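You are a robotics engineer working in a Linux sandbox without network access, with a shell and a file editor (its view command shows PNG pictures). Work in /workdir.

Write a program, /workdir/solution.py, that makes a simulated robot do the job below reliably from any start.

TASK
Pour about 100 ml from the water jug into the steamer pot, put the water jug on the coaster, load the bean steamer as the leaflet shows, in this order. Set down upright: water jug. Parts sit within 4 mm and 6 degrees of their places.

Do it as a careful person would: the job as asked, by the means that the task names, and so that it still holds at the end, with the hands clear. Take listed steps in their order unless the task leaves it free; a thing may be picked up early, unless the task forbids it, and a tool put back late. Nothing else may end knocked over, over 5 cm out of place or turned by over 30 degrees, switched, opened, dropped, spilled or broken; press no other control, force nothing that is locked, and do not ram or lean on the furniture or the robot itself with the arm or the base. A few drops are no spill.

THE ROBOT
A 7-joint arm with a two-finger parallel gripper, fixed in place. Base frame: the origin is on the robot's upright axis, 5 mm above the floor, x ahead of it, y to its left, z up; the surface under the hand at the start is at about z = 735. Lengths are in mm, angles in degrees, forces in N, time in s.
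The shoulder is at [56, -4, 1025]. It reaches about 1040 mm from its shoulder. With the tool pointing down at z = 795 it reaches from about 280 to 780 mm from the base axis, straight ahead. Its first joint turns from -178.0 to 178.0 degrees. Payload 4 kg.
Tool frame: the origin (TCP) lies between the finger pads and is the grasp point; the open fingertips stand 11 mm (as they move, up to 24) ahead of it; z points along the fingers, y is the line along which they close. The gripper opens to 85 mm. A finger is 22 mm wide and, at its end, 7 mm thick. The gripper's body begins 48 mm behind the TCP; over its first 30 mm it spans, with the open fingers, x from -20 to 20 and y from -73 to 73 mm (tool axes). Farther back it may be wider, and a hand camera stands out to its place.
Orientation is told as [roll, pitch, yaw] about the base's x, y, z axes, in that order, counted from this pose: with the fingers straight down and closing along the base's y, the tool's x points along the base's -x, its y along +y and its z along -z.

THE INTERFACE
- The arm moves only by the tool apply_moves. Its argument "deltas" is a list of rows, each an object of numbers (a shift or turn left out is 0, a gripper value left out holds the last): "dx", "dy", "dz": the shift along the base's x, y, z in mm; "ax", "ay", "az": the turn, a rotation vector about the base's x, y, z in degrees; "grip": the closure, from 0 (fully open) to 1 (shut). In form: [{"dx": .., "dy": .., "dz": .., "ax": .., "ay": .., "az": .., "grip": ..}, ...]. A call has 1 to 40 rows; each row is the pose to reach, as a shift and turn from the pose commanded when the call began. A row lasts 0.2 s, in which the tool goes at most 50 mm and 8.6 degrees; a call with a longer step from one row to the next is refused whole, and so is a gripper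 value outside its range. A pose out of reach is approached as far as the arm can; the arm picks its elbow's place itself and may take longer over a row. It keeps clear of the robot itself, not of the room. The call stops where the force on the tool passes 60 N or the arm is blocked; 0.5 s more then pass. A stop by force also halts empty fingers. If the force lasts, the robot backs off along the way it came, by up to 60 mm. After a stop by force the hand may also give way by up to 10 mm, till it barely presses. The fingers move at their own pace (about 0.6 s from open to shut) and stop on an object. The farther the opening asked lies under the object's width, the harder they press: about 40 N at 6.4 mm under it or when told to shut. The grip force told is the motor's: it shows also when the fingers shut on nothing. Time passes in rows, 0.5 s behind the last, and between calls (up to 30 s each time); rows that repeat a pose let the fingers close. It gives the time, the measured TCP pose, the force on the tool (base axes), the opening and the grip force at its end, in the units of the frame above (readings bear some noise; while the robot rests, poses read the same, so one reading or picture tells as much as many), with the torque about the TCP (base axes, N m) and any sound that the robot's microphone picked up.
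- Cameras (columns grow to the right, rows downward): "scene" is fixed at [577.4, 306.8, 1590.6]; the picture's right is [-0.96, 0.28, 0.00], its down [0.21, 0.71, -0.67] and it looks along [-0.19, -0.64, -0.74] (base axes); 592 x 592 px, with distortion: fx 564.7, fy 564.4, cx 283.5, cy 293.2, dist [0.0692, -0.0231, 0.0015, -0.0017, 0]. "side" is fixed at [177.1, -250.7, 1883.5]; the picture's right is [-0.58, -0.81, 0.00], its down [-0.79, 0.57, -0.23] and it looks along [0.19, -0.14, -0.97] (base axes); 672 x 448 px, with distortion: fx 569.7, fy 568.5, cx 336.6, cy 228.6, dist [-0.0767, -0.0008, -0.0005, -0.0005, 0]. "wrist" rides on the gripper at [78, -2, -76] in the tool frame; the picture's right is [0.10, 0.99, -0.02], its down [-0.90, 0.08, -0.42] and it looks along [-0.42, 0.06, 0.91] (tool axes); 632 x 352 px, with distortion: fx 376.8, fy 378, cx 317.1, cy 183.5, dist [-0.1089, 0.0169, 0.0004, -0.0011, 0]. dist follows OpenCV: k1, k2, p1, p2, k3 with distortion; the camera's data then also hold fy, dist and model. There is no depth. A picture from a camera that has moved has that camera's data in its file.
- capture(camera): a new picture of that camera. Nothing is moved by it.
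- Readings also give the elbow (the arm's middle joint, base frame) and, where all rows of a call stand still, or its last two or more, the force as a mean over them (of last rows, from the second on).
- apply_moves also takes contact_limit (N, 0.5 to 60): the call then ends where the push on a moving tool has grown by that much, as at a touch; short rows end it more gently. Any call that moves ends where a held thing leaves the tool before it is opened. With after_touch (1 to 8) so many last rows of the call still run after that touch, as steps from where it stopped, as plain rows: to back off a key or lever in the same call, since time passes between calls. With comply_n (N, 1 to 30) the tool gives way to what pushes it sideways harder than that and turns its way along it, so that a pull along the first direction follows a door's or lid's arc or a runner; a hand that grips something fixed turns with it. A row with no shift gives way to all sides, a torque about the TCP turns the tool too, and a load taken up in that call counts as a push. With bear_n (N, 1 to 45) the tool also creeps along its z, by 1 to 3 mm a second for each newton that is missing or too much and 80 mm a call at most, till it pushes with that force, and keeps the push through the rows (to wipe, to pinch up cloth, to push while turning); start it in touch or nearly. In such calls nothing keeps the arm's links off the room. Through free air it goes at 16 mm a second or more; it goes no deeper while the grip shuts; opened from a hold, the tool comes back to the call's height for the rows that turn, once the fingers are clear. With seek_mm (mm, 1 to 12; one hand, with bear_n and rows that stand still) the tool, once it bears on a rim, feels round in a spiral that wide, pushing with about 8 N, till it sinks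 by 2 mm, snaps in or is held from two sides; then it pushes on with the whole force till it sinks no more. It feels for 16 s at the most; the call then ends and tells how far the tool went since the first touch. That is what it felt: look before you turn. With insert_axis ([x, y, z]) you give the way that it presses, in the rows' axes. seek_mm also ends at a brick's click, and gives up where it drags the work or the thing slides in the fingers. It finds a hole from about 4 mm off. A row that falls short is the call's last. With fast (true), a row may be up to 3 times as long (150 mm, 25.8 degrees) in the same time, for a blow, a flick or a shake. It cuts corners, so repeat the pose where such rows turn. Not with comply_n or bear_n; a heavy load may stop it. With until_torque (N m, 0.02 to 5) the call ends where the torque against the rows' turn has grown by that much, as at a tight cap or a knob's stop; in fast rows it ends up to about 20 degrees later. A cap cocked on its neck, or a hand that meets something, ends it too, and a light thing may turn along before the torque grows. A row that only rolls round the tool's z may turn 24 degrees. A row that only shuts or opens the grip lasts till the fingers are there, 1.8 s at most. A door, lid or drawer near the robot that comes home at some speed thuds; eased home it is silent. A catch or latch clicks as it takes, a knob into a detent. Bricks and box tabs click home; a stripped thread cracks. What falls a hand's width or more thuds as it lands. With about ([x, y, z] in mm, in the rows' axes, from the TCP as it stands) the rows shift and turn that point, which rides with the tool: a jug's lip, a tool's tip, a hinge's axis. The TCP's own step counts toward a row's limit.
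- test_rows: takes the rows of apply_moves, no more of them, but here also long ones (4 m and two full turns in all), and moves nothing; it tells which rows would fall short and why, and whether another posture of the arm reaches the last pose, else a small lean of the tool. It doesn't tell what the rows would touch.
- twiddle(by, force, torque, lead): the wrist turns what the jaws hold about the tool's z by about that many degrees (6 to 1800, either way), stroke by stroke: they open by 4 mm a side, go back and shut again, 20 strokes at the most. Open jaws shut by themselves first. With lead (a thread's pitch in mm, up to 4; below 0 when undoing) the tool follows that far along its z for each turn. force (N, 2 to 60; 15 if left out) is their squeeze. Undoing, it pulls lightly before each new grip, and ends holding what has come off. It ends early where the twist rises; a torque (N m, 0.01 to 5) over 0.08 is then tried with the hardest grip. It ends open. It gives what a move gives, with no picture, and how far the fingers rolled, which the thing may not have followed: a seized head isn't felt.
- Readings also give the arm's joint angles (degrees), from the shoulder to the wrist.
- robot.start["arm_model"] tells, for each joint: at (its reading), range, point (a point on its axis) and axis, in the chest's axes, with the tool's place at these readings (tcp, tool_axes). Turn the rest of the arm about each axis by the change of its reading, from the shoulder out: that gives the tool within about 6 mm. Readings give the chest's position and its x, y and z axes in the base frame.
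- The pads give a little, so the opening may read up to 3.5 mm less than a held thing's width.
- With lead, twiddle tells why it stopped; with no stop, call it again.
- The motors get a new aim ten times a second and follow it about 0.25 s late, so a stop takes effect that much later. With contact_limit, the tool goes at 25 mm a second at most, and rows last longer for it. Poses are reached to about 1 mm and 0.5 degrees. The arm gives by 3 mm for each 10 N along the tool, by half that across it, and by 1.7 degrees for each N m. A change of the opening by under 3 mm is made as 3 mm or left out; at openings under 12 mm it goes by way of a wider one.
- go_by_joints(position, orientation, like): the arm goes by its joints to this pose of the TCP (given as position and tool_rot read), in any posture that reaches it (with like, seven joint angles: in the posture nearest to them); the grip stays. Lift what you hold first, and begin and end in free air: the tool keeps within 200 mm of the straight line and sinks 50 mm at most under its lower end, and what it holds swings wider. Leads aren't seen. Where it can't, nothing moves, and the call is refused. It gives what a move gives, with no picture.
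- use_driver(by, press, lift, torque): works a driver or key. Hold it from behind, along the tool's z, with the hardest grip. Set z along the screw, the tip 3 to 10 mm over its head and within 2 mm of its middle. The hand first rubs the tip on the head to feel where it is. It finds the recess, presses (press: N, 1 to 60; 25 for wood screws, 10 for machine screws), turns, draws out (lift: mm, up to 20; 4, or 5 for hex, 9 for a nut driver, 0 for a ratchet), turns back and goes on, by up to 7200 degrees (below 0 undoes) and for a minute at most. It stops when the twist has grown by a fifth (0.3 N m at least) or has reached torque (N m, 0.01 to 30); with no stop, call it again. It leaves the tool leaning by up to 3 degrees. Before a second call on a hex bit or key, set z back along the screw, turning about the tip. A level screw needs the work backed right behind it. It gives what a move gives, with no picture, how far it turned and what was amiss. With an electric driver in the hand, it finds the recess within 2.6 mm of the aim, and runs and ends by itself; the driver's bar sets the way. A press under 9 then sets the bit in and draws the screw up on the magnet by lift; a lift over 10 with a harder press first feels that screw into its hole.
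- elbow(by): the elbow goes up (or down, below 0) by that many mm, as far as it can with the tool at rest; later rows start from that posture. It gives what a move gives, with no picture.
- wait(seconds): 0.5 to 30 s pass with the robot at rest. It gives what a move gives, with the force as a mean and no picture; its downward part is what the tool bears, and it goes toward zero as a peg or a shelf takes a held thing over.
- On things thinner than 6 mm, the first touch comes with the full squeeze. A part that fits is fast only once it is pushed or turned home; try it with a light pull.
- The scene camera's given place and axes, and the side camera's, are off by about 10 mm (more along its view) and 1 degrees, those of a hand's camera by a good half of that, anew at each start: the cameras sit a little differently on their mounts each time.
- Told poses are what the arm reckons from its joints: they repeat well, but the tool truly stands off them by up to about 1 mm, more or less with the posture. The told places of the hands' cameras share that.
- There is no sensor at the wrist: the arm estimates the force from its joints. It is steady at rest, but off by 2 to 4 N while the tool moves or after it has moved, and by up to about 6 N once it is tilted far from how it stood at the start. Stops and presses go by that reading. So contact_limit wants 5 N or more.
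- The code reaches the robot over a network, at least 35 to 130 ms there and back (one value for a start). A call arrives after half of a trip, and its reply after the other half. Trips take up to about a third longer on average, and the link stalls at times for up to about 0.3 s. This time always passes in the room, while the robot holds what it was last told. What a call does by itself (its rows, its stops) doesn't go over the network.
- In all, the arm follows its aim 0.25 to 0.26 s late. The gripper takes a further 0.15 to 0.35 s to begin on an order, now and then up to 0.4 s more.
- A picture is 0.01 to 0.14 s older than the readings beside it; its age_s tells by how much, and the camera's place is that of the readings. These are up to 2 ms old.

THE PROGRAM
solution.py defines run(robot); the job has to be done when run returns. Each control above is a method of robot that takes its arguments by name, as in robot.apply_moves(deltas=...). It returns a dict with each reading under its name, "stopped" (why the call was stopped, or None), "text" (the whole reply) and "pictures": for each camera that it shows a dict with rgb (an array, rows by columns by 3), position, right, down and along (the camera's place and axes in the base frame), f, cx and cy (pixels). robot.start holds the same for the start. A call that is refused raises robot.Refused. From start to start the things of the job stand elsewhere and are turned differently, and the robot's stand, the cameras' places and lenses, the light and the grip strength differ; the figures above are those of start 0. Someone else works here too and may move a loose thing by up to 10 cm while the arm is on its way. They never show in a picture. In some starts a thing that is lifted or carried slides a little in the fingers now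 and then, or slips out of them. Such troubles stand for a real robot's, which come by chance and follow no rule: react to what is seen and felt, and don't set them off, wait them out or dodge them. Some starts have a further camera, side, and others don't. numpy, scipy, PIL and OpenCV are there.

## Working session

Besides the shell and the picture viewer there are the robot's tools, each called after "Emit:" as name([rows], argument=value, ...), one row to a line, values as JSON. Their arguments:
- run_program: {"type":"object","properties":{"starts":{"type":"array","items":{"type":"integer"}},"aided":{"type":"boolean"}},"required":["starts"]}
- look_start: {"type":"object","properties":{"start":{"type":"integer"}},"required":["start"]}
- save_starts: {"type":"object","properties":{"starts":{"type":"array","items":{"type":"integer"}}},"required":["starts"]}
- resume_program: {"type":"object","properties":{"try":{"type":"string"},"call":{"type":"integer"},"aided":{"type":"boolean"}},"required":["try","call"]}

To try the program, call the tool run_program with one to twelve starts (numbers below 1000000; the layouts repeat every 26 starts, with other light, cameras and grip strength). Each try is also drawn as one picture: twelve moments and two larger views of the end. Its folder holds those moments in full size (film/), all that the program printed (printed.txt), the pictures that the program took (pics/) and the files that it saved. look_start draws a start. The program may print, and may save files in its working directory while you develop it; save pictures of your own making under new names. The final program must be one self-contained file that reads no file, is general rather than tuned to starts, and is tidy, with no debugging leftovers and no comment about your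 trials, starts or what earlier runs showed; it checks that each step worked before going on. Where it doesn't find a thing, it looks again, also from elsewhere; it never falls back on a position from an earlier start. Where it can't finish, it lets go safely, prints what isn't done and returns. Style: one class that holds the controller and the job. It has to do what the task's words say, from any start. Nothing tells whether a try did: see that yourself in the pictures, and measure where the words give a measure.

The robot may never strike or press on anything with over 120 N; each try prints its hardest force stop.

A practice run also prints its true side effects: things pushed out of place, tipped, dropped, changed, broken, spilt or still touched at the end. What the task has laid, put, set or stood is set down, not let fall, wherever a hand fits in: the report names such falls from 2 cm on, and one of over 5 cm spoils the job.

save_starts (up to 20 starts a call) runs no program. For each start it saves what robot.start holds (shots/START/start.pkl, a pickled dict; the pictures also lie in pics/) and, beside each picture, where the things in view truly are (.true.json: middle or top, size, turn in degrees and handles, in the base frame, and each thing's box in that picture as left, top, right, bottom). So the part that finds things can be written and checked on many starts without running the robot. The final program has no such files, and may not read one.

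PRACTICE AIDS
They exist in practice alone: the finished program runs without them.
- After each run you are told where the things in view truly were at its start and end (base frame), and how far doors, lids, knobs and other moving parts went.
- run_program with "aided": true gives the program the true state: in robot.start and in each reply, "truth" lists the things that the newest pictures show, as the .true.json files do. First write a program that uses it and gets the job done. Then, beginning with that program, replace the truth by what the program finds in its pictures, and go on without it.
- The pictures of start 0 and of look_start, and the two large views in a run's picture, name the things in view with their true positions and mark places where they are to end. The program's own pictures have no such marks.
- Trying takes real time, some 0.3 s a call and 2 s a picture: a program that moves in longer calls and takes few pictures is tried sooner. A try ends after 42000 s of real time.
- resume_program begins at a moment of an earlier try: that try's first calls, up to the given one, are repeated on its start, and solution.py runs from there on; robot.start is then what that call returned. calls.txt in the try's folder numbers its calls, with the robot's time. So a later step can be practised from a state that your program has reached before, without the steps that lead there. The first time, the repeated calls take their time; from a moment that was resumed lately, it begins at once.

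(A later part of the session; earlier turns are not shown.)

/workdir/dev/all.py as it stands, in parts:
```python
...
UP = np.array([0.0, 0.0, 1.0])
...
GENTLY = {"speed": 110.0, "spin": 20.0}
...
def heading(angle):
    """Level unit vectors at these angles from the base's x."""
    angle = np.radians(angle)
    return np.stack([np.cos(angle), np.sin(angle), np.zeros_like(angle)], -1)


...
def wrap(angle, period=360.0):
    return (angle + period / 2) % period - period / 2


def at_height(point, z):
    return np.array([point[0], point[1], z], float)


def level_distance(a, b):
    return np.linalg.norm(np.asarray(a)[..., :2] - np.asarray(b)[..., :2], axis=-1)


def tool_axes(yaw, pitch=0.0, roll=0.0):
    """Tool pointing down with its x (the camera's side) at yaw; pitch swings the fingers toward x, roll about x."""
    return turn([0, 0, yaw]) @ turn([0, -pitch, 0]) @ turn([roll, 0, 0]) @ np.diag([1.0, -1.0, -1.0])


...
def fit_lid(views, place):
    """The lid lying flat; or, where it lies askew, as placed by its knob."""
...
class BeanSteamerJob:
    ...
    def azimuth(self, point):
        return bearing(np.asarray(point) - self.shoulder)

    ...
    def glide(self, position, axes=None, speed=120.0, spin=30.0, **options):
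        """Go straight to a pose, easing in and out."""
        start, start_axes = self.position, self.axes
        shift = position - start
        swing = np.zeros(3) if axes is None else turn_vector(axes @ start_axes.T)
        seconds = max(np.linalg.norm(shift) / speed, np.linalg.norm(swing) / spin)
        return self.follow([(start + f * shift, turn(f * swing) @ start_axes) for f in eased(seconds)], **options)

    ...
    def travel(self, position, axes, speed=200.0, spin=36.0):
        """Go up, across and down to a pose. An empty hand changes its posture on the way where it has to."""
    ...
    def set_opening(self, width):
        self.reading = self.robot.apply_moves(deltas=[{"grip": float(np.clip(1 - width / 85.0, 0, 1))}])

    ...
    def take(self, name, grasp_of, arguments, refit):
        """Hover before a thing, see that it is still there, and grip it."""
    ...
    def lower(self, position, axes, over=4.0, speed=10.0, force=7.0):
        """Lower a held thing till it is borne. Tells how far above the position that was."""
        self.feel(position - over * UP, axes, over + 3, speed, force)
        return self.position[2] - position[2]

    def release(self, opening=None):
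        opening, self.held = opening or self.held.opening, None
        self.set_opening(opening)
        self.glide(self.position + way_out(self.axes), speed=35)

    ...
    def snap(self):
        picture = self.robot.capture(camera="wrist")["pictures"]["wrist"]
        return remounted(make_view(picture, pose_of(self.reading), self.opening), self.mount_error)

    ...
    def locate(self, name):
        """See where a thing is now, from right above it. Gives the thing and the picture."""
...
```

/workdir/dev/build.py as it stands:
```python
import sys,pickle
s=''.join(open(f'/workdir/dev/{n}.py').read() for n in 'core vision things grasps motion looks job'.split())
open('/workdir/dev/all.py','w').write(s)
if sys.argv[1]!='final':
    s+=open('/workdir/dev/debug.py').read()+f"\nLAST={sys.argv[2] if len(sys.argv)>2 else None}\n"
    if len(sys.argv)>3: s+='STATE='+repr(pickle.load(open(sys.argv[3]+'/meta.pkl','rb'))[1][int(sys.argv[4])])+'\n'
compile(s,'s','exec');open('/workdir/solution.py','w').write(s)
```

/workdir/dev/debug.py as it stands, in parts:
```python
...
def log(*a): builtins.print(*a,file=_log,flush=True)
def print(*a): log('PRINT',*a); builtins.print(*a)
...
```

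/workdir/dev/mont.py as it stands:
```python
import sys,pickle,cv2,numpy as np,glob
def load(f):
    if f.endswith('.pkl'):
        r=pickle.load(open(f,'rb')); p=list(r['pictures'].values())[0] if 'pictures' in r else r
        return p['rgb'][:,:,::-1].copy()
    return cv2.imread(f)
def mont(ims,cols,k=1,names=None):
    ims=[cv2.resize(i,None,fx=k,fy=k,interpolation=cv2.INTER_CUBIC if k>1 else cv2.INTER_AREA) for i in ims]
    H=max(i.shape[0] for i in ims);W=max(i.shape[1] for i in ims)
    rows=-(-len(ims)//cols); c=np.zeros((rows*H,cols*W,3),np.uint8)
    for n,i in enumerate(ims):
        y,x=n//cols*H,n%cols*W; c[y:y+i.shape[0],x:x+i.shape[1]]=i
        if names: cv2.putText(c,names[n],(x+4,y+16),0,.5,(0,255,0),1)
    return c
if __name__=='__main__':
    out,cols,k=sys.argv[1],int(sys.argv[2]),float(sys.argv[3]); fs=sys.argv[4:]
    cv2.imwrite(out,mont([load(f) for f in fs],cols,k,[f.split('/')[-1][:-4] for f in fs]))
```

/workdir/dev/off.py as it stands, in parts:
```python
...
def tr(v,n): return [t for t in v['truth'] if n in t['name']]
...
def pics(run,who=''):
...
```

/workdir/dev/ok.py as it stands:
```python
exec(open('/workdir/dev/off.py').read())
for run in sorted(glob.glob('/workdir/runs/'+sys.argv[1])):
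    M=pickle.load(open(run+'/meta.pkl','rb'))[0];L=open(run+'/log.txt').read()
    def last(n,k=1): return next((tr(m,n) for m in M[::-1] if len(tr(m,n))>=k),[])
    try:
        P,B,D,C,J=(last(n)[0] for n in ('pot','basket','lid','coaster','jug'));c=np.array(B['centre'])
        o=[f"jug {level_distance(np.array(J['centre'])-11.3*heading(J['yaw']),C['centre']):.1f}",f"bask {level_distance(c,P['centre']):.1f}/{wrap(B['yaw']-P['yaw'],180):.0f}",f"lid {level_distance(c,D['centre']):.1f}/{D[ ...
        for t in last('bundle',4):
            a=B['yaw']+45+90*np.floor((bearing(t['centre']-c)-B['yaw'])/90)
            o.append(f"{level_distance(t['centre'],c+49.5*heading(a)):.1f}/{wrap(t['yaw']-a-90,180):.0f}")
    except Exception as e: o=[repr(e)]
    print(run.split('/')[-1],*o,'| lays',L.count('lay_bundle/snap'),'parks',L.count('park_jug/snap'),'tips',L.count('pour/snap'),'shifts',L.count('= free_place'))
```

Emit:
run_program(starts=[104,105,107,108,109,110,111,114,115,116,117,118], aided=true)

```text
start 104: the program ran to its end; ended at 918 s after 584 calls; force stops 0; side effects: none; picture: runs/024_start104/film.png
truly, at the start (base frame, mm): water jug middle [229.0, -774.0, 782.0], turned -112.0 degrees; steamer pot middle [445.0, -456.0, 770.0], turned -123.0 degrees; coaster middle [119.0, -694.0, 738.0], turned -101.0 degrees; steamer basket middle [591.0, -297.0, 765.0], turned -108.0 degrees; steamer lid middle [695.0, -135.0, 763.0], turned -127.0 degrees; steamer divider middle [281.0, -637.0, 763.0], turned 150.0 degrees; steamer divider middle [262.0, -662.0, 763.0], turned 150.0 degrees; green bean bundle middle [91.0, -528.0, 746.0], turned -101.0 degrees; green bean bundle middle [293.0, -553.0, 754.0], turned -58.0 degrees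; green bean bundle middle [142.0, -770.0, 746.0], turned -180.0 degrees; green bean bundle middle [163.0, -481.0, 746.0], turned 151.0 degrees
truly, at the end (base frame, mm): water jug middle [107.0, -696.0, 788.0], turned 179.0 degrees; steamer pot middle [445.0, -456.0, 770.0], turned -123.0 degrees; coaster middle [119.0, -695.0, 738.0], turned -101.0 degrees; steamer basket middle [445.0, -455.0, 825.0], turned -123.0 degrees; steamer lid middle [695.0, -135.0, 763.0], turned -127.0 degrees; steamer divider middle [445.0, -455.0, 819.0], turned 57.0 degrees; steamer divider middle [274.0, -643.0, 753.0], turned 151.0 degrees; green bean bundle middle [91.0, -528.0, 746.0], turned -101.0 degrees; green bean bundle middle [301.0, -539.0, 754.0], turned -56.0 degrees; green bean bundle middle [523.0, -123.0, 746.0], turned -81.0 degrees; green bean bundle middle [163.0, -481.0, 746.0], turned 151.0 degrees; small cutting board middle [300.0, -606.0, 746.0], turned -119.0 degrees
Trying to put in the yellow divider: the yellow divider isn't in sight.
Trying to put in the yellow divider: the yellow divider isn't in sight.
Trying to put in the yellow divider: the yellow divider isn't in sight.
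Trying to put in the yellow divider: the yellow divider isn't in sight.
Not done: put in the yellow divider; lay in the first bundle; lay in the second bundle; lay in the third bundle; lay in the fourth bundle; check the bundles; put on the lid.

start 105: the program ran to its end; ended at 786 s after 426 calls; force stops 0; side effects: none; picture: runs/024_start105/film.png
truly, at the start (base frame, mm): water jug middle [671.0, -376.0, 778.0], turned -77.0 degrees; steamer pot middle [625.0, 33.0, 766.0], turned -81.0 degrees; coaster middle [532.0, -361.0, 734.0], turned -105.0 degrees; steamer basket middle [626.0, 219.0, 761.0], turned -108.0 degrees; steamer lid middle [539.0, 430.0, 759.0], turned -110.0 degrees; steamer divider middle [610.0, -184.0, 759.0], turned -174.0 degrees; steamer divider middle [599.0, -226.0, 759.0], turned 173.0 degrees; green bean bundle middle [444.0, -156.0, 742.0], turned -91.0 degrees; green bean bundle middle [545.0, -118.0, 750.0], turned 98.0 degrees; green bean bundle middle [710.0, -119.0, 750.0], turned -48.0 degrees; green bean bundle middle [755.0, -349.0, 742.0], turned 126.0 degrees
truly, at the end (base frame, mm): water jug middle [521.0, -364.0, 784.0], turned -162.0 degrees; steamer pot middle [627.0, 34.0, 766.0], turned -81.0 degrees; coaster middle [532.0, -361.0, 734.0], turned -105.0 degrees; steamer basket middle [628.0, 35.0, 821.0], turned -81.0 degrees; steamer lid middle [630.0, 35.0, 872.0], turned -148.0 degrees; steamer divider middle [628.0, 35.0, 815.0], turned 99.0 degrees; steamer divider middle [628.0, 35.0, 815.0], turned -171.0 degrees; green bean bundle middle [669.0, 6.0, 806.0], turned 55.0 degrees; green bean bundle middle [588.0, 63.0, 806.0], turned -125.0 degrees; green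 bean bundle middle [656.0, 75.0, 806.0], turned -35.0 degrees; green bean bundle middle [600.0, -5.0, 806.0], turned 144.0 degrees; small cutting board middle [607.0, -166.0, 742.0], turned -97.0 degrees; leaflet middle [883.0, 66.0, 863.0], turned -83.0 degrees
The water is poured, the jug is on the coaster and the steamer is loaded.

start 107: the program ran to its end; ended at 837 s after 459 calls; force stops 0; side effects: none; picture: runs/024_start107/film.png
truly, at the start (base frame, mm): water jug middle [601.0, -478.0, 792.0], turned -134.0 degrees; steamer pot middle [586.0, -84.0, 779.0], turned -106.0 degrees; coaster middle [428.0, -425.0, 747.0], turned -116.0 degrees; steamer basket middle [591.0, 134.0, 774.0], turned -92.0 degrees; steamer lid middle [596.0, 319.0, 773.0], turned -94.0 degrees; steamer divider middle [531.0, -289.0, 772.0], turned 164.0 degrees; steamer divider middle [520.0, -329.0, 772.0], turned 151.0 degrees; green bean bundle middle [488.0, -383.0, 756.0], turned -26.0 degrees; green bean bundle middle [516.0, -594.0, 756.0], turned -18.0 degrees; green bean bundle middle [431.0, -75.0, 756.0], turned -67.0 degrees; green bean bundle middle [684.0, -355.0, 756.0], turned -74.0 degrees; small cutting board middle [536.0, -270.0, 755.0], turned -106.0 degrees
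truly, at the end (base frame, mm): water jug middle [420.0, -423.0, 798.0], turned 171.0 degrees; steamer pot middle [586.0, -84.0, 779.0], turned -106.0 degrees; coaster middle [429.0, -425.0, 747.0], turned -116.0 degrees; steamer basket middle [587.0, -84.0, 834.0], turned -106.0 degrees; steamer lid middle [589.0, -85.0, 886.0], turned -131.0 degrees; steamer divider middle [587.0, -85.0, 828.0], turned -106.0 degrees; steamer divider middle [586.0, -85.0, 828.0], turned 164.0 degrees; green bean bundle middle [610.0, -128.0, 820.0], turned 29.0 degrees; green bean bundle middle [563.0, -41.0, 820.0], turned -151.0 degrees; green bean bundle middle [542.0, -108.0, 820.0], turned -61.0 degrees; green bean bundle middle [630.0, -61.0, 820.0], turned -61.0 degrees; small cutting board middle [536.0, -270.0, 755.0], turned -106.0 degrees; leaflet middle [854.0, -105.0, 877.0], turned -95.0 degrees
Trying to put the jug on the coaster: it found no way there; nothing moved.
The water is poured, the jug is on the coaster and the steamer is loaded.

start 108: the program ran to its end; ended at 795 s after 443 calls; force stops 0; side effects: none; picture: runs/024_start108/film.png
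truly, at the start (base frame, mm): water jug middle [666.0, -467.0, 785.0], turned -110.0 degrees; steamer pot middle [658.0, -69.0, 773.0], turned -110.0 degrees; coaster middle [525.0, -433.0, 741.0], turned -93.0 degrees; steamer basket middle [636.0, 153.0, 768.0], turned -82.0 degrees; steamer lid middle [659.0, 362.0, 766.0], turned -94.0 degrees; steamer divider middle [620.0, -298.0, 766.0], turned 170.0 degrees; steamer divider middle [613.0, -339.0, 766.0], turned 170.0 degrees; green bean bundle middle [420.0, -465.0, 749.0], turned -64.0 degrees; green bean bundle middle [483.0, -550.0, 749.0], turned 11.0 degrees; green bean bundle middle [435.0, -191.0, 749.0], turned 148.0 degrees; green bean bundle middle [390.0, -263.0, 749.0], turned -38.0 degrees
truly, at the end (base frame, mm): water jug middle [517.0, -441.0, 791.0], turned -135.0 degrees; steamer pot middle [659.0, -70.0, 773.0], turned -110.0 degrees; coaster middle [525.0, -433.0, 741.0], turned -93.0 degrees; steamer basket middle [660.0, -71.0, 828.0], turned -109.0 degrees; steamer lid middle [661.0, -71.0, 879.0], turned -132.0 degrees; steamer divider middle [659.0, -71.0, 822.0], turned -109.0 degrees; steamer divider middle [659.0, -71.0, 822.0], turned 161.0 degrees; green bean bundle middle [705.0, -49.0, 813.0], turned -64.0 degrees; green bean bundle middle [638.0, -25.0, 813.0], turned 27.0 degrees; green bean bundle middle [681.0, -117.0, 813.0], turned -155.0 degrees; green bean bundle middle [614.0, -92.0, 813.0], turned -65.0 degrees; small cutting board middle [623.0, -279.0, 749.0], turned -100.0 degrees; leaflet middle [914.0, -38.0, 871.0], turned -90.0 degrees
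Trying to calibrate the camera: it found no way there; nothing moved.
The water is poured, the jug is on the coaster and the steamer is loaded.

start 109: the program ran to its end; ended at 1080 s after 594 calls; force stops 0; side effects: none; picture: runs/024_start109/film.png
truly, at the start (base frame, mm): water jug middle [207.0, -800.0, 780.0], turned -165.0 degrees; steamer pot middle [427.0, -464.0, 768.0], turned -114.0 degrees; coaster middle [106.0, -687.0, 736.0], turned -141.0 degrees; steamer basket middle [545.0, -301.0, 763.0], turned -126.0 degrees; steamer lid middle [700.0, -169.0, 761.0], turned -121.0 degrees; steamer divider middle [262.0, -607.0, 761.0], turned -41.0 degrees; steamer divider middle [227.0, -630.0, 761.0], turned 123.0 degrees; green bean bundle middle [47.0, -609.0, 744.0], turned 79.0 degrees; green bean bundle middle [-13.0, -713.0, 744.0], turned -106.0 degrees; green bean bundle middle [343.0, -798.0, 744.0], turned 146.0 degrees; green bean bundle middle [152.0, -647.0, 744.0], turned 142.0 degrees
truly, at the end (base frame, mm): water jug middle [97.0, -689.0, 786.0], turned 174.0 degrees; steamer pot middle [431.0, -463.0, 768.0], turned -111.0 degrees; coaster middle [107.0, -688.0, 736.0], turned -142.0 degrees; steamer basket middle [432.0, -463.0, 823.0], turned -119.0 degrees; steamer lid middle [432.0, -464.0, 874.0], turned -157.0 degrees; steamer divider middle [431.0, -462.0, 817.0], turned -119.0 degrees; steamer divider middle [431.0, -462.0, 817.0], turned 151.0 degrees; green bean bundle middle [444.0, -510.0, 808.0], turned -165.0 degrees; green bean bundle middle [419.0, -416.0, 808.0], turned 16.0 degrees; green bean bundle middle [478.0, -450.0, 808.0], turned 106.0 degrees; green bean bundle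 middle [385.0, -476.0, 808.0], turned 106.0 degrees; small cutting board middle [279.0, -596.0, 744.0], turned -147.0 degrees; leaflet middle [643.0, -644.0, 865.0], turned -131.0 degrees
The water is poured, the jug is on the coaster and the steamer is loaded.

start 110: the program ran to its end; ended at 769 s after 430 calls; force stops 0; side effects: none; picture: runs/024_start110/film.png
truly, at the start (base frame, mm): water jug middle [614.0, -503.0, 789.0], turned -152.0 degrees; steamer pot middle [564.0, -84.0, 776.0], turned -117.0 degrees; coaster middle [429.0, -461.0, 744.0], turned -87.0 degrees; steamer basket middle [616.0, 121.0, 771.0], turned -94.0 degrees; steamer lid middle [634.0, 339.0, 770.0], turned -90.0 degrees; steamer divider middle [567.0, -314.0, 769.0], turned 172.0 degrees; steamer divider middle [561.0, -355.0, 769.0], turned 172.0 degrees; green bean bundle middle [380.0, -420.0, 757.0], turned -19.0 degrees; green bean bundle middle [351.0, -293.0, 753.0], turned -108.0 degrees; green bean bundle middle [661.0, -272.0, 761.0], turned -25.0 degrees; green bean bundle middle [718.0, -355.0, 753.0], turned -160.0 degrees; small cutting board middle [570.0, -294.0, 752.0], turned -98.0 degrees
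truly, at the end (base frame, mm): water jug middle [419.0, -463.0, 795.0], turned -176.0 degrees; steamer pot middle [564.0, -84.0, 776.0], turned -117.0 degrees; coaster middle [429.0, -461.0, 744.0], turned -87.0 degrees; steamer basket middle [564.0, -84.0, 831.0], turned -116.0 degrees; steamer lid middle [566.0, -84.0, 883.0], turned -130.0 degrees; steamer divider middle [564.0, -84.0, 826.0], turned -116.0 degrees; steamer divider middle [564.0, -84.0, 826.0], turned 154.0 degrees; green bean bundle middle [611.0, -68.0, 817.0], turned -71.0 degrees; green bean bundle middle [516.0, -99.0, 817.0], turned -71.0 degrees; green bean bundle middle [549.0, -36.0, 817.0], turned 19.0 degrees; green bean bundle middle [579.0, -131.0, 817.0], turned -162.0 degrees; small cutting board middle [570.0, -294.0, 752.0], turned -98.0 degrees; leaflet middle [834.0, -71.0, 874.0], turned -95.0 degrees
The water is poured, the jug is on the coaster and the steamer is loaded.

start 111: the program ran to its end; ended at 798 s after 449 calls; force stops 0; side effects: none; picture: runs/024_start111/film.png
truly, at the start (base frame, mm): water jug middle [611.0, -493.0, 787.0], turned -124.0 degrees; steamer pot middle [581.0, -99.0, 775.0], turned -88.0 degrees; coaster middle [467.0, -473.0, 743.0], turned -125.0 degrees; steamer basket middle [607.0, 111.0, 770.0], turned -113.0 degrees; steamer lid middle [677.0, 318.0, 768.0], turned -124.0 degrees; steamer divider middle [534.0, -325.0, 768.0], turned 169.0 degrees; steamer divider middle [535.0, -368.0, 768.0], turned 170.0 degrees; green bean bundle middle [380.0, -228.0, 751.0], turned 23.0 degrees; green bean bundle middle [527.0, -563.0, 751.0], turned -95.0 degrees; green bean bundle middle [611.0, -283.0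, 759.0], turned 24.0 degrees; green bean bundle middle [702.0, -271.0, 751.0], turned -37.0 degrees
truly, at the end (base frame, mm): water jug middle [455.0, -477.0, 793.0], turned -165.0 degrees; steamer pot middle [581.0, -99.0, 775.0], turned -88.0 degrees; coaster middle [467.0, -473.0, 743.0], turned -125.0 degrees; steamer basket middle [581.0, -100.0, 830.0], turned -87.0 degrees; steamer lid middle [582.0, -100.0, 881.0], turned -163.0 degrees; steamer divider middle [580.0, -101.0, 824.0], turned 93.0 degrees; steamer divider middle [581.0, -101.0, 824.0], turned -177.0 degrees; green bean bundle middle [545.0, -66.0, 815.0], turned 48.0 degrees; green bean bundle middle [548.0, -136.0, 815.0], turned 138.0 degrees; green bean bundle middle [615.0, -62.0, 815.0], turned -43.0 degrees; green bean bundle middle [618.0, -132.0, 815.0], turned 48.0 degrees; small cutting board middle [551.0, -308.0, 751.0], turned -116.0 degrees; leaflet middle [894.0, -85.0, 872.0], turned -96.0 degrees
Trying to calibrate the camera: it found no way there; nothing moved.
Trying to put in the blue divider: it slipped out of the fingers.
The water is poured, the jug is on the coaster and the steamer is loaded.

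start 114: the program ran to its end; ended at 756 s after 421 calls; force stops 0; side effects: none; picture: runs/024_start114/film.png
truly, at the start (base frame, mm): water jug middle [729.0, -203.0, 787.0], turned -97.0 degrees; steamer pot middle [602.0, 161.0, 775.0], turned -99.0 degrees; coaster middle [623.0, -227.0, 743.0], turned -65.0 degrees; steamer basket middle [616.0, 363.0, 770.0], turned -83.0 degrees; steamer lid middle [557.0, 589.0, 768.0], turned -102.0 degrees; steamer divider middle [664.0, -50.0, 768.0], turned 177.0 degrees; steamer divider middle [667.0, -103.0, 768.0], turned -169.0 degrees; green bean bundle middle [540.0, -219.0, 751.0], turned -63.0 degrees; green bean bundle middle [629.0, 1.0, 759.0], turned -110.0 degrees; green bean bundle middle [553.0, 18.0, 759.0], turned -174.0 degrees; green bean bundle middle [859.0, -93.0, 751.0], turned 11.0 degrees
truly, at the end (base frame, mm): water jug middle [612.0, -233.0, 793.0], turned -147.0 degrees; steamer pot middle [602.0, 161.0, 775.0], turned -99.0 degrees; coaster middle [623.0, -227.0, 743.0], turned -65.0 degrees; steamer basket middle [601.0, 160.0, 830.0], turned -99.0 degrees; steamer lid middle [599.0, 159.0, 881.0], turned -135.0 degrees; steamer divider middle [602.0, 160.0, 824.0], turned -99.0 degrees; steamer divider middle [602.0, 159.0, 824.0], turned 171.0 degrees; green bean bundle middle [562.0, 131.0, 815.0], turned -54.0 degrees; green bean bundle middle [630.0, 120.0, 815.0], turned 36.0 degrees; green bean bundle middle [572.0, 198.0, 815.0], turned -144.0 degrees; green bean bundle middle [642.0, 188.0, 815.0], turned -54.0 degrees; small cutting board middle [654.0, -30.0, 751.0], turned -80.0 degrees; leaflet middle [890.0, 244.0, 872.0], turned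 -87.0 degrees
The water is poured, the jug is on the coaster and the steamer is loaded.

start 115: the program ran to its end; ended at 787 s after 435 calls; force stops 0; side effects: none; picture: runs/024_start115/film.png
truly, at the start (base frame, mm): water jug middle [657.0, -286.0, 788.0], turned -90.0 degrees; steamer pot middle [678.0, 123.0, 775.0], turned -109.0 degrees; coaster middle [508.0, -289.0, 743.0], turned -86.0 degrees; steamer basket middle [662.0, 305.0, 770.0], turned -106.0 degrees; steamer lid middle [708.0, 524.0, 769.0], turned -113.0 degrees; steamer divider middle [603.0, -82.0, 768.0], turned 176.0 degrees; steamer divider middle [603.0, -135.0, 768.0], turned 172.0 degrees; green bean bundle middle [427.0, -161.0, 752.0], turned 99.0 degrees; green bean bundle middle [783.0, -318.0, 752.0], turned 97.0 degrees; green bean bundle middle [423.0, -290.0, 752.0], turned -24.0 degrees; green bean bundle middle [637.0, -33.0, 760.0], turned -132.0 degrees; small cutting board middle [611.0, -74.0, 751.0], turned -98.0 degrees
truly, at the end (base frame, mm): water jug middle [504.0, -296.0, 794.0], turned -165.0 degrees; steamer pot middle [677.0, 124.0, 775.0], turned -109.0 degrees; coaster middle [515.0, -292.0, 743.0], turned -83.0 degrees; steamer basket middle [676.0, 125.0, 830.0], turned -109.0 degrees; steamer lid middle [676.0, 126.0, 882.0], turned -140.0 degrees; steamer divider middle [675.0, 124.0, 824.0], turned -109.0 degrees; steamer divider middle [675.0, 124.0, 824.0], turned 161.0 degrees; green bean bundle middle [698.0, 80.0, 816.0], turned -154.0 degrees; green bean bundle middle [654.0, 168.0, 816.0], turned -153.0 degrees; green bean bundle middle [719.0, 146.0, 816.0], turned -63.0 degrees; green bean bundle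 middle [631.0, 103.0, 816.0], turned -64.0 degrees; small cutting board middle [611.0, -74.0, 751.0], turned -98.0 degrees; leaflet middle [926.0, 80.0, 873.0], turned -98.0 degrees
The water is poured, the jug is on the coaster and the steamer is loaded.

start 116: the program ran to its end; ended at 735 s after 410 calls; force stops 0; side effects: none; picture: runs/024_start116/film.png
truly, at the start (base frame, mm): water jug middle [637.0, -487.0, 784.0], turned -91.0 degrees; steamer pot middle [630.0, -86.0, 772.0], turned -85.0 degrees; coaster middle [496.0, -454.0, 740.0], turned -84.0 degrees; steamer basket middle [604.0, 102.0, 767.0], turned -86.0 degrees; steamer lid middle [639.0, 340.0, 765.0], turned -84.0 degrees; steamer divider middle [558.0, -300.0, 765.0], turned -175.0 degrees; steamer divider middle [562.0, -342.0, 765.0], turned -175.0 degrees; green bean bundle middle [463.0, -223.0, 756.0], turned -13.0 degrees; green bean bundle middle [774.0, -345.0, 748.0], turned -10.0 degrees; green bean bundle middle [343.0, -246.0, 748.0], turned -100.0 degrees; green bean bundle middle [684.0, -225.0, 748.0], turned -1.0 degrees; small cutting board middle [556.0, -280.0, 748.0], turned -85.0 degrees
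truly, at the end (base frame, mm): water jug middle [485.0, -458.0, 790.0], turned -163.0 degrees; steamer pot middle [630.0, -86.0, 772.0], turned -85.0 degrees; coaster middle [496.0, -454.0, 740.0], turned -84.0 degrees; steamer basket middle [631.0, -85.0, 827.0], turned -84.0 degrees; steamer lid middle [631.0, -85.0, 878.0], turned -123.0 degrees; steamer divider middle [631.0, -85.0, 821.0], turned 96.0 degrees; steamer divider middle [631.0, -85.0, 821.0], turned -174.0 degrees; green bean bundle middle [670.0, -116.0, 812.0], turned 51.0 degrees; green bean bundle middle [600.0, -123.0, 812.0], turned -40.0 degrees; green bean bundle middle [661.0, -47.0, 812.0], turned 140.0 degrees; green bean bundle middle [594.0, -55.0, 812.0], turned 51.0 degrees; leaflet middle [886.0, -101.0, 869.0], turned -93.0 degrees; small cutting board middle [556.0, -280.0, 748.0], turned -85.0 degrees
The water is poured, the jug is on the coaster and the steamer is loaded.

start 117: the program ran to its end; ended at 774 s after 432 calls; force stops 0; side effects: none; picture: runs/024_start117/film.png
truly, at the start (base frame, mm): water jug middle [687.0, -534.0, 785.0], turned -83.0 degrees; steamer pot middle [650.0, -143.0, 773.0], turned -75.0 degrees; coaster middle [511.0, -546.0, 741.0], turned -127.0 degrees; steamer basket middle [664.0, 47.0, 768.0], turned -77.0 degrees; steamer lid middle [666.0, 264.0, 766.0], turned -72.0 degrees; steamer divider middle [624.0, -372.0, 766.0], turned -179.0 degrees; steamer divider middle [624.0, -414.0, 766.0], turned -179.0 degrees; green bean bundle middle [478.0, -193.0, 749.0], turned -89.0 degrees; green bean bundle middle [429.0, -382.0, 749.0], turned -140.0 degrees; green bean bundle middle [526.0, -306.0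, 757.0], turned -25.0 degrees; green bean bundle middle [802.0, -420.0, 749.0], turned 179.0 degrees
truly, at the end (base frame, mm): water jug middle [501.0, -553.0, 791.0], turned -145.0 degrees; steamer pot middle [650.0, -141.0, 773.0], turned -76.0 degrees; coaster middle [511.0, -546.0, 741.0], turned -127.0 degrees; steamer basket middle [650.0, -142.0, 828.0], turned -74.0 degrees; steamer lid middle [650.0, -142.0, 879.0], turned -101.0 degrees; steamer divider middle [650.0, -142.0, 822.0], turned 106.0 degrees; steamer divider middle [650.0, -142.0, 822.0], turned -164.0 degrees; green bean bundle middle [606.0, -113.0, 813.0], turned 57.0 degrees; green bean bundle middle [676.0, -97.0, 813.0], turned 147.0 degrees; green bean bundle middle [625.0, -183.0, 813.0], turned -30.0 degrees; green bean bundle middle [692.0, -166.0, 813.0], turned -123.0 degrees; small cutting board middle [623.0, -349.0, 749.0], turned -89.0 degrees; leaflet middle [928.0, -124.0, 871.0], turned -101.0 degrees
The water is poured, the jug is on the coaster and the steamer is loaded.

start 118: the program ran to its end; ended at 781 s after 437 calls; force stops 0; side effects: none; picture: runs/024_start118/film.png
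truly, at the start (base frame, mm): water jug middle [167.0, -792.0, 781.0], turned -134.0 degrees; steamer pot middle [413.0, -505.0, 768.0], turned -153.0 degrees; coaster middle [71.0, -680.0, 736.0], turned -144.0 degrees; steamer basket middle [499.0, -329.0, 763.0], turned -125.0 degrees; steamer lid middle [678.0, -167.0, 762.0], turned -140.0 degrees; steamer divider middle [243.0, -631.0, 761.0], turned 136.0 degrees; steamer divider middle [214.0, -661.0, 761.0], turned 136.0 degrees; green bean bundle middle [323.0, -644.0, 753.0], turned 81.0 degrees; green bean bundle middle [-6.0, -738.0, 745.0], turned -3.0 degrees; green bean bundle middle [118.0, -625.0, 745.0], turned -41.0 degrees; green bean bundle middle [106.0, -498.0, 745.0], turned -69.0 degrees; small cutting board middle [257.0, -617.0, 744.0], turned -134.0 degrees
truly, at the end (base frame, mm): water jug middle [60.0, -681.0, 787.0], turned 176.0 degrees; steamer pot middle [414.0, -506.0, 768.0], turned -153.0 degrees; coaster middle [71.0, -681.0, 736.0], turned -144.0 degrees; steamer basket middle [415.0, -507.0, 823.0], turned -153.0 degrees; steamer lid middle [417.0, -508.0, 875.0], turned -180.0 degrees; steamer divider middle [415.0, -508.0, 817.0], turned -153.0 degrees; steamer divider middle [415.0, -507.0, 817.0], turned 117.0 degrees; green bean bundle middle [463.0, -521.0, 809.0], turned 73.0 degrees; green bean bundle middle [401.0, -555.0, 809.0], turned -17.0 degrees; green bean bundle middle [367.0, -492.0, 809.0], turned -108.0 degrees; green bean bundle middle [431.0, -462.0, 809.0], turned -17.0 degrees; leaflet middle [591.0, -663.0, 866.0], turned -134.0 degrees; small cutting board middle [257.0, -617.0, 744.0], turned -134.0 degrees
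The water is poured, the jug is on the coaster and the steamer is loaded.
```

```bash
cd /workdir && python3 dev/ok.py '024*'; python3 dev/beans2.py '024*'; python3 - <<'E'
exec(open('dev/off.py').read())
last=None
for v in pics('024*104')[:70]:
    x=[(u['centre'],u['yaw'],u['tilt']) for u in tr(v,'divider')]
    if len(x)==2 and x!=last: print(v['name'],x);last=x
last=None
for v in pics('024*109','stack|insert_div|bundle|close_lid'):
    b,p=tr(v,'basket'),tr(v,'pot')
    if b and p:
        x=(b[0]['yaw'],p[0]['yaw'])
        if x!=last: print(v['name'],x,b[0]['centre'],p[0]['centre'])
        last=x
E
grep -h -B2 -A3 REFUSED runs/024*/log.txt | cut -c1-220
```

```text
024_start104 jug 1.4 bask 1.0/0 lid 406.1/0 beans 311.9/-23 120.7/22 297.0/87 234.1/49 | lays 0 parks 1 tips 1 shifts 1
024_start105 jug 0.6 bask 1.4/0 lid 2.0/0 beans 1.0/1 1.1/1 1.1/1 1.1/0 | lays 4 parks 1 tips 1 shifts 1
024_start107 jug 2.2 bask 1.0/0 lid 2.2/0 beans 1.2/0 0.3/0 1.7/0 1.0/0 | lays 4 parks 2 tips 1 shifts 2
024_start108 jug 0.0 bask 1.4/1 lid 1.0/0 beans 0.6/0 1.5/1 1.7/-1 1.7/-1 | lays 4 parks 1 tips 1 shifts 0
024_start109 jug 2.5 bask 1.0/-8 lid 1.0/0 beans 1.7/-1 0.9/0 1.7/0 0.9/0 | lays 10 parks 1 tips 1 shifts 2
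024_start110 jug 1.8 bask 0.0/1 lid 2.0/0 beans 0.2/0 1.6/0 1.6/0 1.1/-1 | lays 4 parks 1 tips 1 shifts 2
024_start111 jug 1.5 bask 1.0/1 lid 1.0/0 beans 1.2/0 0.8/0 1.5/-1 1.1/0 | lays 4 parks 1 tips 1 shifts 0
024_start114 jug 1.5 bask 1.4/0 lid 2.2/0 beans 1.1/0 0.1/0 2.0/0 1.5/0 | lays 4 parks 1 tips 1 shifts 2
024_start115 jug 1.1 bask 1.4/0 lid 1.0/0 beans 0.6/0 1.5/1 1.6/1 0.6/0 | lays 4 parks 1 tips 1 shifts 2
024_start116 jug 0.7 bask 1.4/1 lid 0.0/0 beans 0.6/0 0.5/-1 1.2/-1 1.9/0 | lays 4 parks 1 tips 1 shifts 1
024_start117 jug 0.9 bask 1.0/2 lid 0.0/0 beans 5.1/-4 2.6/-4 2.5/-1 1.3/-4 | lays 4 parks 1 tips 1 shifts 1
024_start118 jug 0.8 bask 1.4/0 lid 2.2/0 beans 1.6/1 1.6/1 1.0/0 2.2/1 | lays 4 parks 1 tips 1 shifts 2
024_start109 56   1.0  -0.3  43.3  12.1  -2.4   0.1   0.6  -3.2   0.2   0.0  -1.0   0.7   1.0
024_start109 73   1.0  -0.1  47.0  12.0   1.1   0.0   2.4   2.8  -1.1  -6.0  -1.7   0.7   0.0
regrasp low tcp_r lean bundle_dr bundle_dz jump push_r push_t twist err_r err_t err_a
1 [ 0.   0.7 45.2 11.9 -0.9  0.7  1.  -0.4 -0.9  0.   1.1 -1.3  1. ] [0. 0. 0. 0. 0. 0. 0. 0. 0. 0. 0. 0. 0.]
49 [ 1.   0.1 45.6 11.9 -0.2  0.3  0.8 -0.4 -0.1 -0.1 -0.3  0.1  0.1] [0.  0.6 0.8 0.2 0.8 0.6 0.5 0.8 0.5 0.9 0.9 0.7 0.7]
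1 calibrate_camera [([281.0, -637.0, 763.0], 150.0, 0), ([262.0, -662.0, 763.0], 150.0, 0)]
32 pour [([289.0, -626.0, 763.0], 151.0, 7), ([269.0, -654.0, 763.0], 150.0, 0)]
50 insert_divider [([444.0, -456.0, 894.0], 57.0, 0), ([274.0, -643.0, 753.0], 151.0, 64)]
51 insert_divider [([445.0, -455.0, 819.0], 57.0, 0), ([274.0, -643.0, 753.0], 151.0, 64)]
21 find_things (-126.0, -114.0) [545.0, -301.0, 763.0] [427.0, -464.0, 768.0]
40 stack_basket (-113.0, -114.0) [427.0, -463.0, 852.0] [427.0, -464.0, 768.0]
41 stack_basket (-114.0, -114.0) [428.0, -463.0, 841.0] [427.0, -464.0, 768.0]
46 insert_divider (-113.0, -114.0) [429.0, -463.0, 823.0] [427.0, -464.0, 768.0]
56 load_bundle (-114.0, -114.0) [427.0, -464.0, 823.0] [427.0, -464.0, 768.0]
74 load_bundle (-120.0, -111.0) [432.0, -463.0, 823.0] [431.0, -463.0, 768.0]
89 check_bundles (-119.0, -111.0) [431.0, -463.0, 823.0] [431.0, -463.0, 768.0]
#152 park_jug/release/glide t 270.1 [367.8, -368.3, 801.8] [-7.6, 66.1, 79.1] F [-6.0, -1.3, 2.3] w 18.7 0.0 q [-10, 59, 5, 126, -75, -62, -10]   
#153 park_jug/locate/inspect_round/look/picture_from/travel/glide t 271.9 [367.3, -368.1, 909.4] [-7.6, 66.0, 79.0] F [-5.6, -2.1, 1.1] w 18.7 0.1 q [-10, 40, 6, 129, -82, -60, 7]   
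REFUSED park_jug/locate/inspect_round/look/picture_from/travel/go_by_joints it found no way there; nothing moved
PRINT Trying to put the jug on the coaster: it found no way there; nothing moved.
#154 let_go/glide t 274.4 [369.9, -326.3, 905.7] [-7.6, 66.1, 79.1] F [-7.7, -2.1, 2.7] w 18.7 0.0 q [-5, 41, 3, 130, -89, -63, 6]   
#155 let_go/glide t 275.4 [370.0, -326.4, 908.7] [-7.7, 66.1, 78.9] F [-7.0, -2.1, 2.7] w 18.7 0.0 q [-5, 40, 3, 130, -89, -63, 6]   
--
#32 PIC9 calibrate_camera/picture_from/snap
#33 calibrate_camera/picture_from/travel/glide t 54.9 [629.6, 21.1, 955.9] [10.2, 48.0, -85.0] F [-0.7, -0.7, -1.8] w 85.1 0.1 q [-25, 46, -7, 74, -43, 76, 127]   
REFUSED calibrate_camera/picture_from/travel/go_by_joints it found no way there; nothing moved
PRINT Trying to calibrate the camera: it found no way there; nothing moved.
#34 let_go/glide t 57.8 [629.5, 21.5, 1015.5] [10.2, 48.0, -85.0] F [-0.5, 0.8, -0.1] w 85.1 0.1 q [-24, 42, -6, 69, -43, 82, 121]   
#35 let_go/glide t 58.9 [629.5, 21.5, 1015.4] [10.2, 48.0, -85.0] F [-0.4, 0.8, -0.2] w 85.1 0.1 q [-24, 42, -6, 69, -43, 82, 121]   
--
#32 PIC9 calibrate_camera/picture_from/snap
#33 calibrate_camera/picture_from/travel/glide t 53.4 [608.1, -24.6, 956.4] [9.9, 47.8, -89.1] F [1.0, -1.1, -1.6] w 85.3 0.1 q [-31, 44, -9, 78, -42, 75, 128]   
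REFUSED calibrate_camera/picture_from/travel/go_by_joints it found no way there; nothing moved
PRINT Trying to calibrate the camera: it found no way there; nothing moved.
#34 let_go/glide t 56.2 [608.4, -24.5, 1016.3] [9.9, 47.9, -89.1] F [-0.7, -0.5, -2.0] w 85.3 0.1 q [-32, 40, -9, 73, -41, 81, 122]   
#35 let_go/glide t 57.2 [608.6, -24.4, 1015.8] [9.9, 47.9, -89.1] F [-0.8, -0.4, -2.1] w 85.3 0.0 q [-32, 40, -9, 73, -41, 81, 122]   
```

```bash
cd /workdir && tail -22 runs/024_start117/log.txt | dev/f 170; python3 - <<'E'
exec(open('dev/off.py').read())
for v in pics('024*117','check_b|close_lid'):
    print(v['name'],[(u['centre'],u['yaw']) for n in ('pot','basket','lid','bundle') for u in tr(v,n)])
E
awk '/PIC29 /,/PIC33 /' runs/024_start104/log.txt | dev/f 150 | grep -v "look/\|choose"
```

```text
#420 take/set_opening t 748.4 [666.4, 263.4, 796.3] [-0.4, -0.1, -156.4] F [0.5, -0.6, 3.7] w 35.6 23.8 
 = take lid None <[665.6 263.4 737.4] 0.0 q0.72>err [-0.4 -0.6 -0.6] -18.0 tilt 0
#421 close_lid/glide t 750.4 [666.3, 262.7, 826.0] [-0.4, -0.1, -156.4] F [-0.2, -0.6, -1.5] w 35.6 24.2 
#422 travel/glide t 753.2 [666.0, 262.9, 951.8] [-0.4, -0.1, -156.4] F [0.3, 0.3, -1.0] w 35.6 24.5 
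#423 travel/sweep t 758.1 [649.9, -142.2, 953.0] [-0.1, -0.5, 166.7] F [-0.1, 1.0, -0.8] w 35.6 23.6 
#424 travel/glide t 759.1 [650.4, -141.8, 947.6] [-0.3, 0.0, 166.7] F [0.4, 0.2, 0.1] w 35.6 23.9 
#425 PIC74 close_lid/snap
 = INHAND lid [ 0.7 0.7 -0.7] tilt 0
 = close_lid fit_divided_basket <[ 648.8 -141.1 797.4] 15.5 q0.38> 
 = lid_in_hand lean_of 0.23 
 = lid_in_hand ([ 649.8 -141.3 934.7], R[0. 0. 0.]) 
#426 close_lid/glide t 761.1 [650.2, -140.9, 934.6] [-0.3, 0.0, 166.7] F [0.0, 1.4, -1.1] w 35.6 23.4 
#427 feel/glide t 766.3 [650.3, -142.6, 906.0] [-0.4, 0.4, 166.7] F [-0.9, 1.2, 4.7] w 35.6 23.6 
 = lower -2.30 
#428 release/set_opening t 768.3 [650.3, -142.7, 906.0] [-0.5, 0.4, 166.7] F [0.5, 0.8, -0.1] w 55.6 0.1 
#429 release/glide t 771.0 [649.5, -142.7, 962.1] [-0.4, 0.4, 166.7] F [0.3, -0.2, 0.7] w 55.6 0.1 
#430 travel/sweep t 773.0 [624.3, -127.8, 1023.4] [0.0, 29.3, 166.4] F [-0.7, -0.2, -1.2] w 55.6 0.0 
#431 picture_from/set_opening t 774.2 [625.0, -128.3, 1023.1] [0.0, 29.3, 166.5] F [-0.8, -0.3, -0.9] w 85.2 0.1 
#432 PIC75 close_lid/locate/inspect_round/look/picture_from/snap
 = inspect_round lid (<[ 649.9 -142.5 849.4] 0.0 q0.71>, view) err [-0.1 -0.5 -1.6] 11.0 tilt 0
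 = close_lid lean_of 0.07 
PRINT The water is poured, the jug is on the coaster and the steamer is loaded.
71 check_bundles [([650.0, -143.0, 773.0], -75.0), ([650.0, -142.0, 828.0], -75.0), ([666.0, 264.0, 766.0], -72.0), ([607.0, -118.0, 813.0], 60.0), ([674.0, -99.0, 813.0], 150.0), ([625.0, -185.0, 813.0], -30.0), ([692.0, -167.0, 813.0], -120.0)]
72 close_lid [([650.0, -143.0, 773.0], -75.0), ([650.0, -142.0, 828.0], -75.0), ([666.0, 264.0, 766.0], -72.0), ([607.0, -118.0, 813.0], 60.0), ([674.0, -99.0, 813.0], 150.0), ([625.0, -185.0, 813.0], -30.0), ([692.0, -167.0, 813.0], -120.0)]
73 close_lid [([650.0, -143.0, 773.0], -75.0), ([650.0, -142.0, 828.0], -75.0), ([666.0, 264.0, 766.0], -72.0), ([607.0, -118.0, 813.0], 60.0), ([674.0, -99.0, 813.0], 150.0), ([625.0, -185.0, 813.0], -30.0), ([692.0, -167.0, 813.0], -120.0)]
74 close_lid [([650.0, -143.0, 773.0], -75.0), ([650.0, -142.0, 828.0], -75.0), ([651.0, -142.0, 918.0], -109.0), ([607.0, -118.0, 813.0], 60.0), ([674.0, -99.0, 813.0], 150.0), ([625.0, -185.0, 813.0], -30.0), ([692.0, -167.0, 813.0], -120.0)]
75 close_lid [([650.0, -141.0, 773.0], -76.0), ([650.0, -142.0, 828.0], -74.0), ([650.0, -142.0, 879.0], -101.0), ([606.0, -113.0, 813.0], 57.0), ([676.0, -97.0, 813.0], 147.0), ([625.0, -183.0, 813.0], -30.0), ([692.0, -166.0, 813.0], -123.0)]
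 = inspect_round jug (<[ 233.2 -762.6 734.6] 247.6 q0.42>, view) err [-0. 0.9 -0.4] -0.4 tilt 0
#128 travel/glide t 226.8 [214.5, -719.0, 949.7] [0.2, 24.5, 103.0] F [-0.2, -0.6, -0.9] w 85.1 0.0 
#129 travel/sweep t 229.2 [155.3, -716.5, 949.4] [-0.4, 48.5, 142.3] F [1.7, -1.6, -0.8] w 85.1 0.0 
#130 travel/raise_elbow t 232.3 [155.8, -716.4, 949.6] [-0.4, 48.5, 142.3] F [1.0, -0.9, 0.3] w 85.1 0.0 
#131 travel/glide t 233.9 [156.0, -715.4, 871.7] [-0.1, 48.1, 142.7] F [1.2, -1.7, 0.7] w 85.1 0.1 
 = inspect_jug settle <[ 233.5 -762.7 734.1] 247.0 q0.36> moved [ 0.3 -0.1 -0.5] -0.6
 = inspect_jug water_level (38.50, 0.12) 
 = inspect_jug water_volume 119.41 
#133 take/set_opening t 235.1 [156.2, -715.3, 872.2] [0.0, 48.1, 142.7] F [1.3, -1.7, 0.6] w 85.1 0.0 
#134 travel/glide t 236.7 [156.5, -715.3, 949.1] [0.0, 48.0, 142.8] F [0.8, -0.3, -1.0] w 85.1 0.1 
#135 travel/go_by_joints t 243.1 [210.0, -706.9, 899.7] [0.4, 66.2, 113.2] F [1.0, -1.5, -1.0] w 85.1 0.0 
#136 travel/glide t 244.6 [209.6, -706.9, 825.1] [-0.1, 65.7, 112.2] F [1.1, -0.9, 0.0] w 85.1 0.1 
#137 PIC31 pour/take_jug/turn_jug/grip_jug/take/snap
#138 take/glide t 246.1 [216.0, -720.1, 820.0] [0.4, 66.1, 113.1] F [1.8, -0.1, -0.4] w 85.1 0.0 
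#139 feel/glide t 249.4 [231.7, -758.0, 800.7] [-0.9, 66.3, 111.6] F [2.0, -0.8, -0.5] w 85.1 0.0 
#140 take/set_opening t 251.4 [231.5, -757.8, 801.0] [-0.9, 66.3, 111.6] F [1.8, -0.7, -0.7] w 77.3 89.4 
 = take jug None <[ 233.5 -763.2 734.6] 247.6 q0.31>err [ 0.3 0.3 -0.4] -0.4 tilt 0
#141 turn_jug/glide t 252.9 [231.6, -758.8, 810.5] [-1.0, 66.0, 111.5] F [2.0, -1.5, -1.7] w 77.3 89.1 
#142 turn_jug/glide t 257.1 [236.0, -757.0, 810.9] [-0.9, 66.1, 57.0] F [2.0, 0.3, -1.8] w 77.3 88.5 
#143 feel/glide t 260.5 [236.9, -758.4, 801.2] [-0.9, 66.3, 57.0] F [1.1, 1.6, 2.9] w 77.3 88.9 
 = lower 0.20 
#144 release/set_opening t 262.5 [237.0, -758.4, 801.2] [-0.9, 66.3, 57.0] F [0.7, 1.1, -0.7] w 85.1 0.0 
#145 release/glide t 264.9 [258.9, -723.7, 796.5] [-0.9, 65.9, 56.6] F [-0.2, -0.7, 4.4] w 85.1 0.1 
#146 travel/glide t 266.6 [258.6, -722.2, 896.9] [-0.9, 66.3, 56.5] F [2.1, -0.7, -0.6] w 85.1 0.0 
#147 travel/go_by_joints t 275.1 [213.9, -719.4, 949.7] [-0.2, 24.5, 102.5] F [-0.3, 0.2, -0.8] w 85.1 0.1 
#148 travel/glide t 276.5 [213.8, -718.6, 920.7] [0.3, 24.3, 103.2] F [-0.2, 0.1, 1.0] w 85.1 0.1 
 = inspect_round jug (<[ 233.3 -762.2 734.6] 193.5 q0.39>, view) err [-0.7 1.2 -0.4] 0.5 tilt 0
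#150 take/set_opening t 278.5 [213.8, -718.7, 920.7] [0.3, 24.4, 103.2] F [0.1, -0.2, 1.0] w 19.1 0.6 
#151 travel/glide t 279.9 [214.2, -718.8, 949.8] [0.3, 24.4, 103.2] F [0.2, -0.7, -0.9] w 19.1 0.1 
#152 travel/go_by_joints t 285.3 [153.3, -710.8, 899.4] [-7.2, 65.5, 96.9] F [0.9, -1.2, 0.5] w 19.1 0.0 
#153 travel/glide t 287.1 [154.1, -710.8, 815.8] [-7.1, 66.0, 97.1] F [2.1, -1.9, 0.3] w 19.1 0.1 
#154 PIC33 pour/take_jug/grip_jug/take/snap
```

```bash
cd /workdir && cat dev/exp.py; grep "===== 12" runs/024_start117/log.txt; cat > tmp/b.txt <<'E'
lid, _ = self.locate("lid")
self.take("lid", knob_grasp, (self.azimuth(lid.middle), 0), lambda view: fit_lid([view], lid.middle))
self.glide(self.position + 30 * UP, speed=30)
basket = self.things["basket"]; axes = tool_axes(self.azimuth(basket.middle)); held = self.held
self.travel(basket.middle + 140 * UP, axes, **GENTLY)
prev = [None]
def state(tag):
    self.snap(); t = self.robot.truth
    g = lambda n: [u for u in t if n in u['name']]
    s = {n: np.r_[g(n)[0]['centre'], g(n)[0]['yaw']] for n in ('pot', 'basket', 'lid') if g(n)}
    b = np.array([u['centre'] for u in g('bundle')])
    if prev[0]:
        p, pb = prev[0]
        log('EXP', tag, *[f"{n} {level_distance(s[n], p[n]):.0f}/{wrap(s[n][3]-p[n][3]):.0f}" for n in s if n in p], 'beans %.0f' % max(level_distance(pb, x).min() for x in b), self.reading['force'])
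    prev[0] = s, b
    return s
s = state('start')
for i in range(14):
    position = at_height(s['basket'], basket.middle[2] + 52 + 58) + 1.2 * heading(i * 100.0)
    self.glide(position + 14 * UP, axes, speed=40)
    h = self.lower(position, axes, over=6.0, speed=8)
    state(f'{i} lowered {h:.1f} {bool(self.reading["stopped"])}')
    self.held = None; self.set_opening(55)
    s = state('   opened')
    self.glide(at_height(s['lid'], position[2]), axes, speed=20)
    self.set_opening(0); self.held = held
    self.glide(self.position + 14 * UP, speed=30)
    s = state('   lifted')
self.lower(position, axes); self.release()
E
python3 dev/exp.py runs/024_start117 12 tmp/b.txt
```

```text
# usage: exp.py RUN STEP bodyfile : dev build whose only step is the given body (self = job)
import sys,subprocess
subprocess.run(['python3','/workdir/dev/build.py','dev','None',sys.argv[1],sys.argv[2]],check=True)
body=open(sys.argv[3]).read()
open('/workdir/solution.py','a').write('\ndef T(s,n): return [(t["centre"],t["yaw"],t["tilt"],t["foot_top_z"]) for t in s.robot.truth if n in t["name"]]\ndef _exp(self):\n'+''.join('    '+l+'\n' for l in body.splitlines())+'BeanSteamerJob.run=_exp\n')
===== 12 put on the lid call 408
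```

Emit:
resume_program(try="024_start117", call=408, aided=true)

```text
start 117: the program ran to its end; ended at 909 s after 147 calls; force stops 0; side effects: none; picture: runs/025_start117/film.png
truly, at the start (base frame, mm): water jug middle [687.0, -534.0, 785.0], turned -83.0 degrees; steamer pot middle [650.0, -143.0, 773.0], turned -75.0 degrees; coaster middle [511.0, -546.0, 741.0], turned -127.0 degrees; steamer basket middle [664.0, 47.0, 768.0], turned -77.0 degrees; steamer lid middle [666.0, 264.0, 766.0], turned -72.0 degrees; steamer divider middle [624.0, -372.0, 766.0], turned -179.0 degrees; steamer divider middle [624.0, -414.0, 766.0], turned -179.0 degrees; green bean bundle middle [478.0, -193.0, 749.0], turned -89.0 degrees; green bean bundle middle [429.0, -382.0, 749.0], turned -140.0 degrees; green bean bundle middle [526.0, -306.0, 757.0], turned -25.0 degrees; green bean bundle middle [802.0, -420.0, 749.0], turned 179.0 degrees
truly, at the end (base frame, mm): water jug middle [501.0, -553.0, 791.0], turned -145.0 degrees; steamer pot middle [650.0, -143.0, 773.0], turned -75.0 degrees; coaster middle [511.0, -546.0, 741.0], turned -127.0 degrees; steamer basket middle [650.0, -142.0, 828.0], turned -74.0 degrees; steamer lid middle [648.0, -141.0, 879.0], turned -111.0 degrees; steamer divider middle [649.0, -141.0, 822.0], turned 106.0 degrees; steamer divider middle [649.0, -141.0, 822.0], turned -164.0 degrees; green bean bundle middle [607.0, -118.0, 813.0], turned 61.0 degrees; green bean bundle middle [674.0, -99.0, 813.0], turned 150.0 degrees; green bean bundle middle [625.0, -185.0, 813.0], turned -30.0 degrees; green bean bundle middle [692.0, -167.0, 813.0], turned -120.0 degrees; small cutting board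 middle [623.0, -349.0, 749.0], turned -89.0 degrees; leaflet middle [928.0, -124.0, 871.0], turned -101.0 degrees
```

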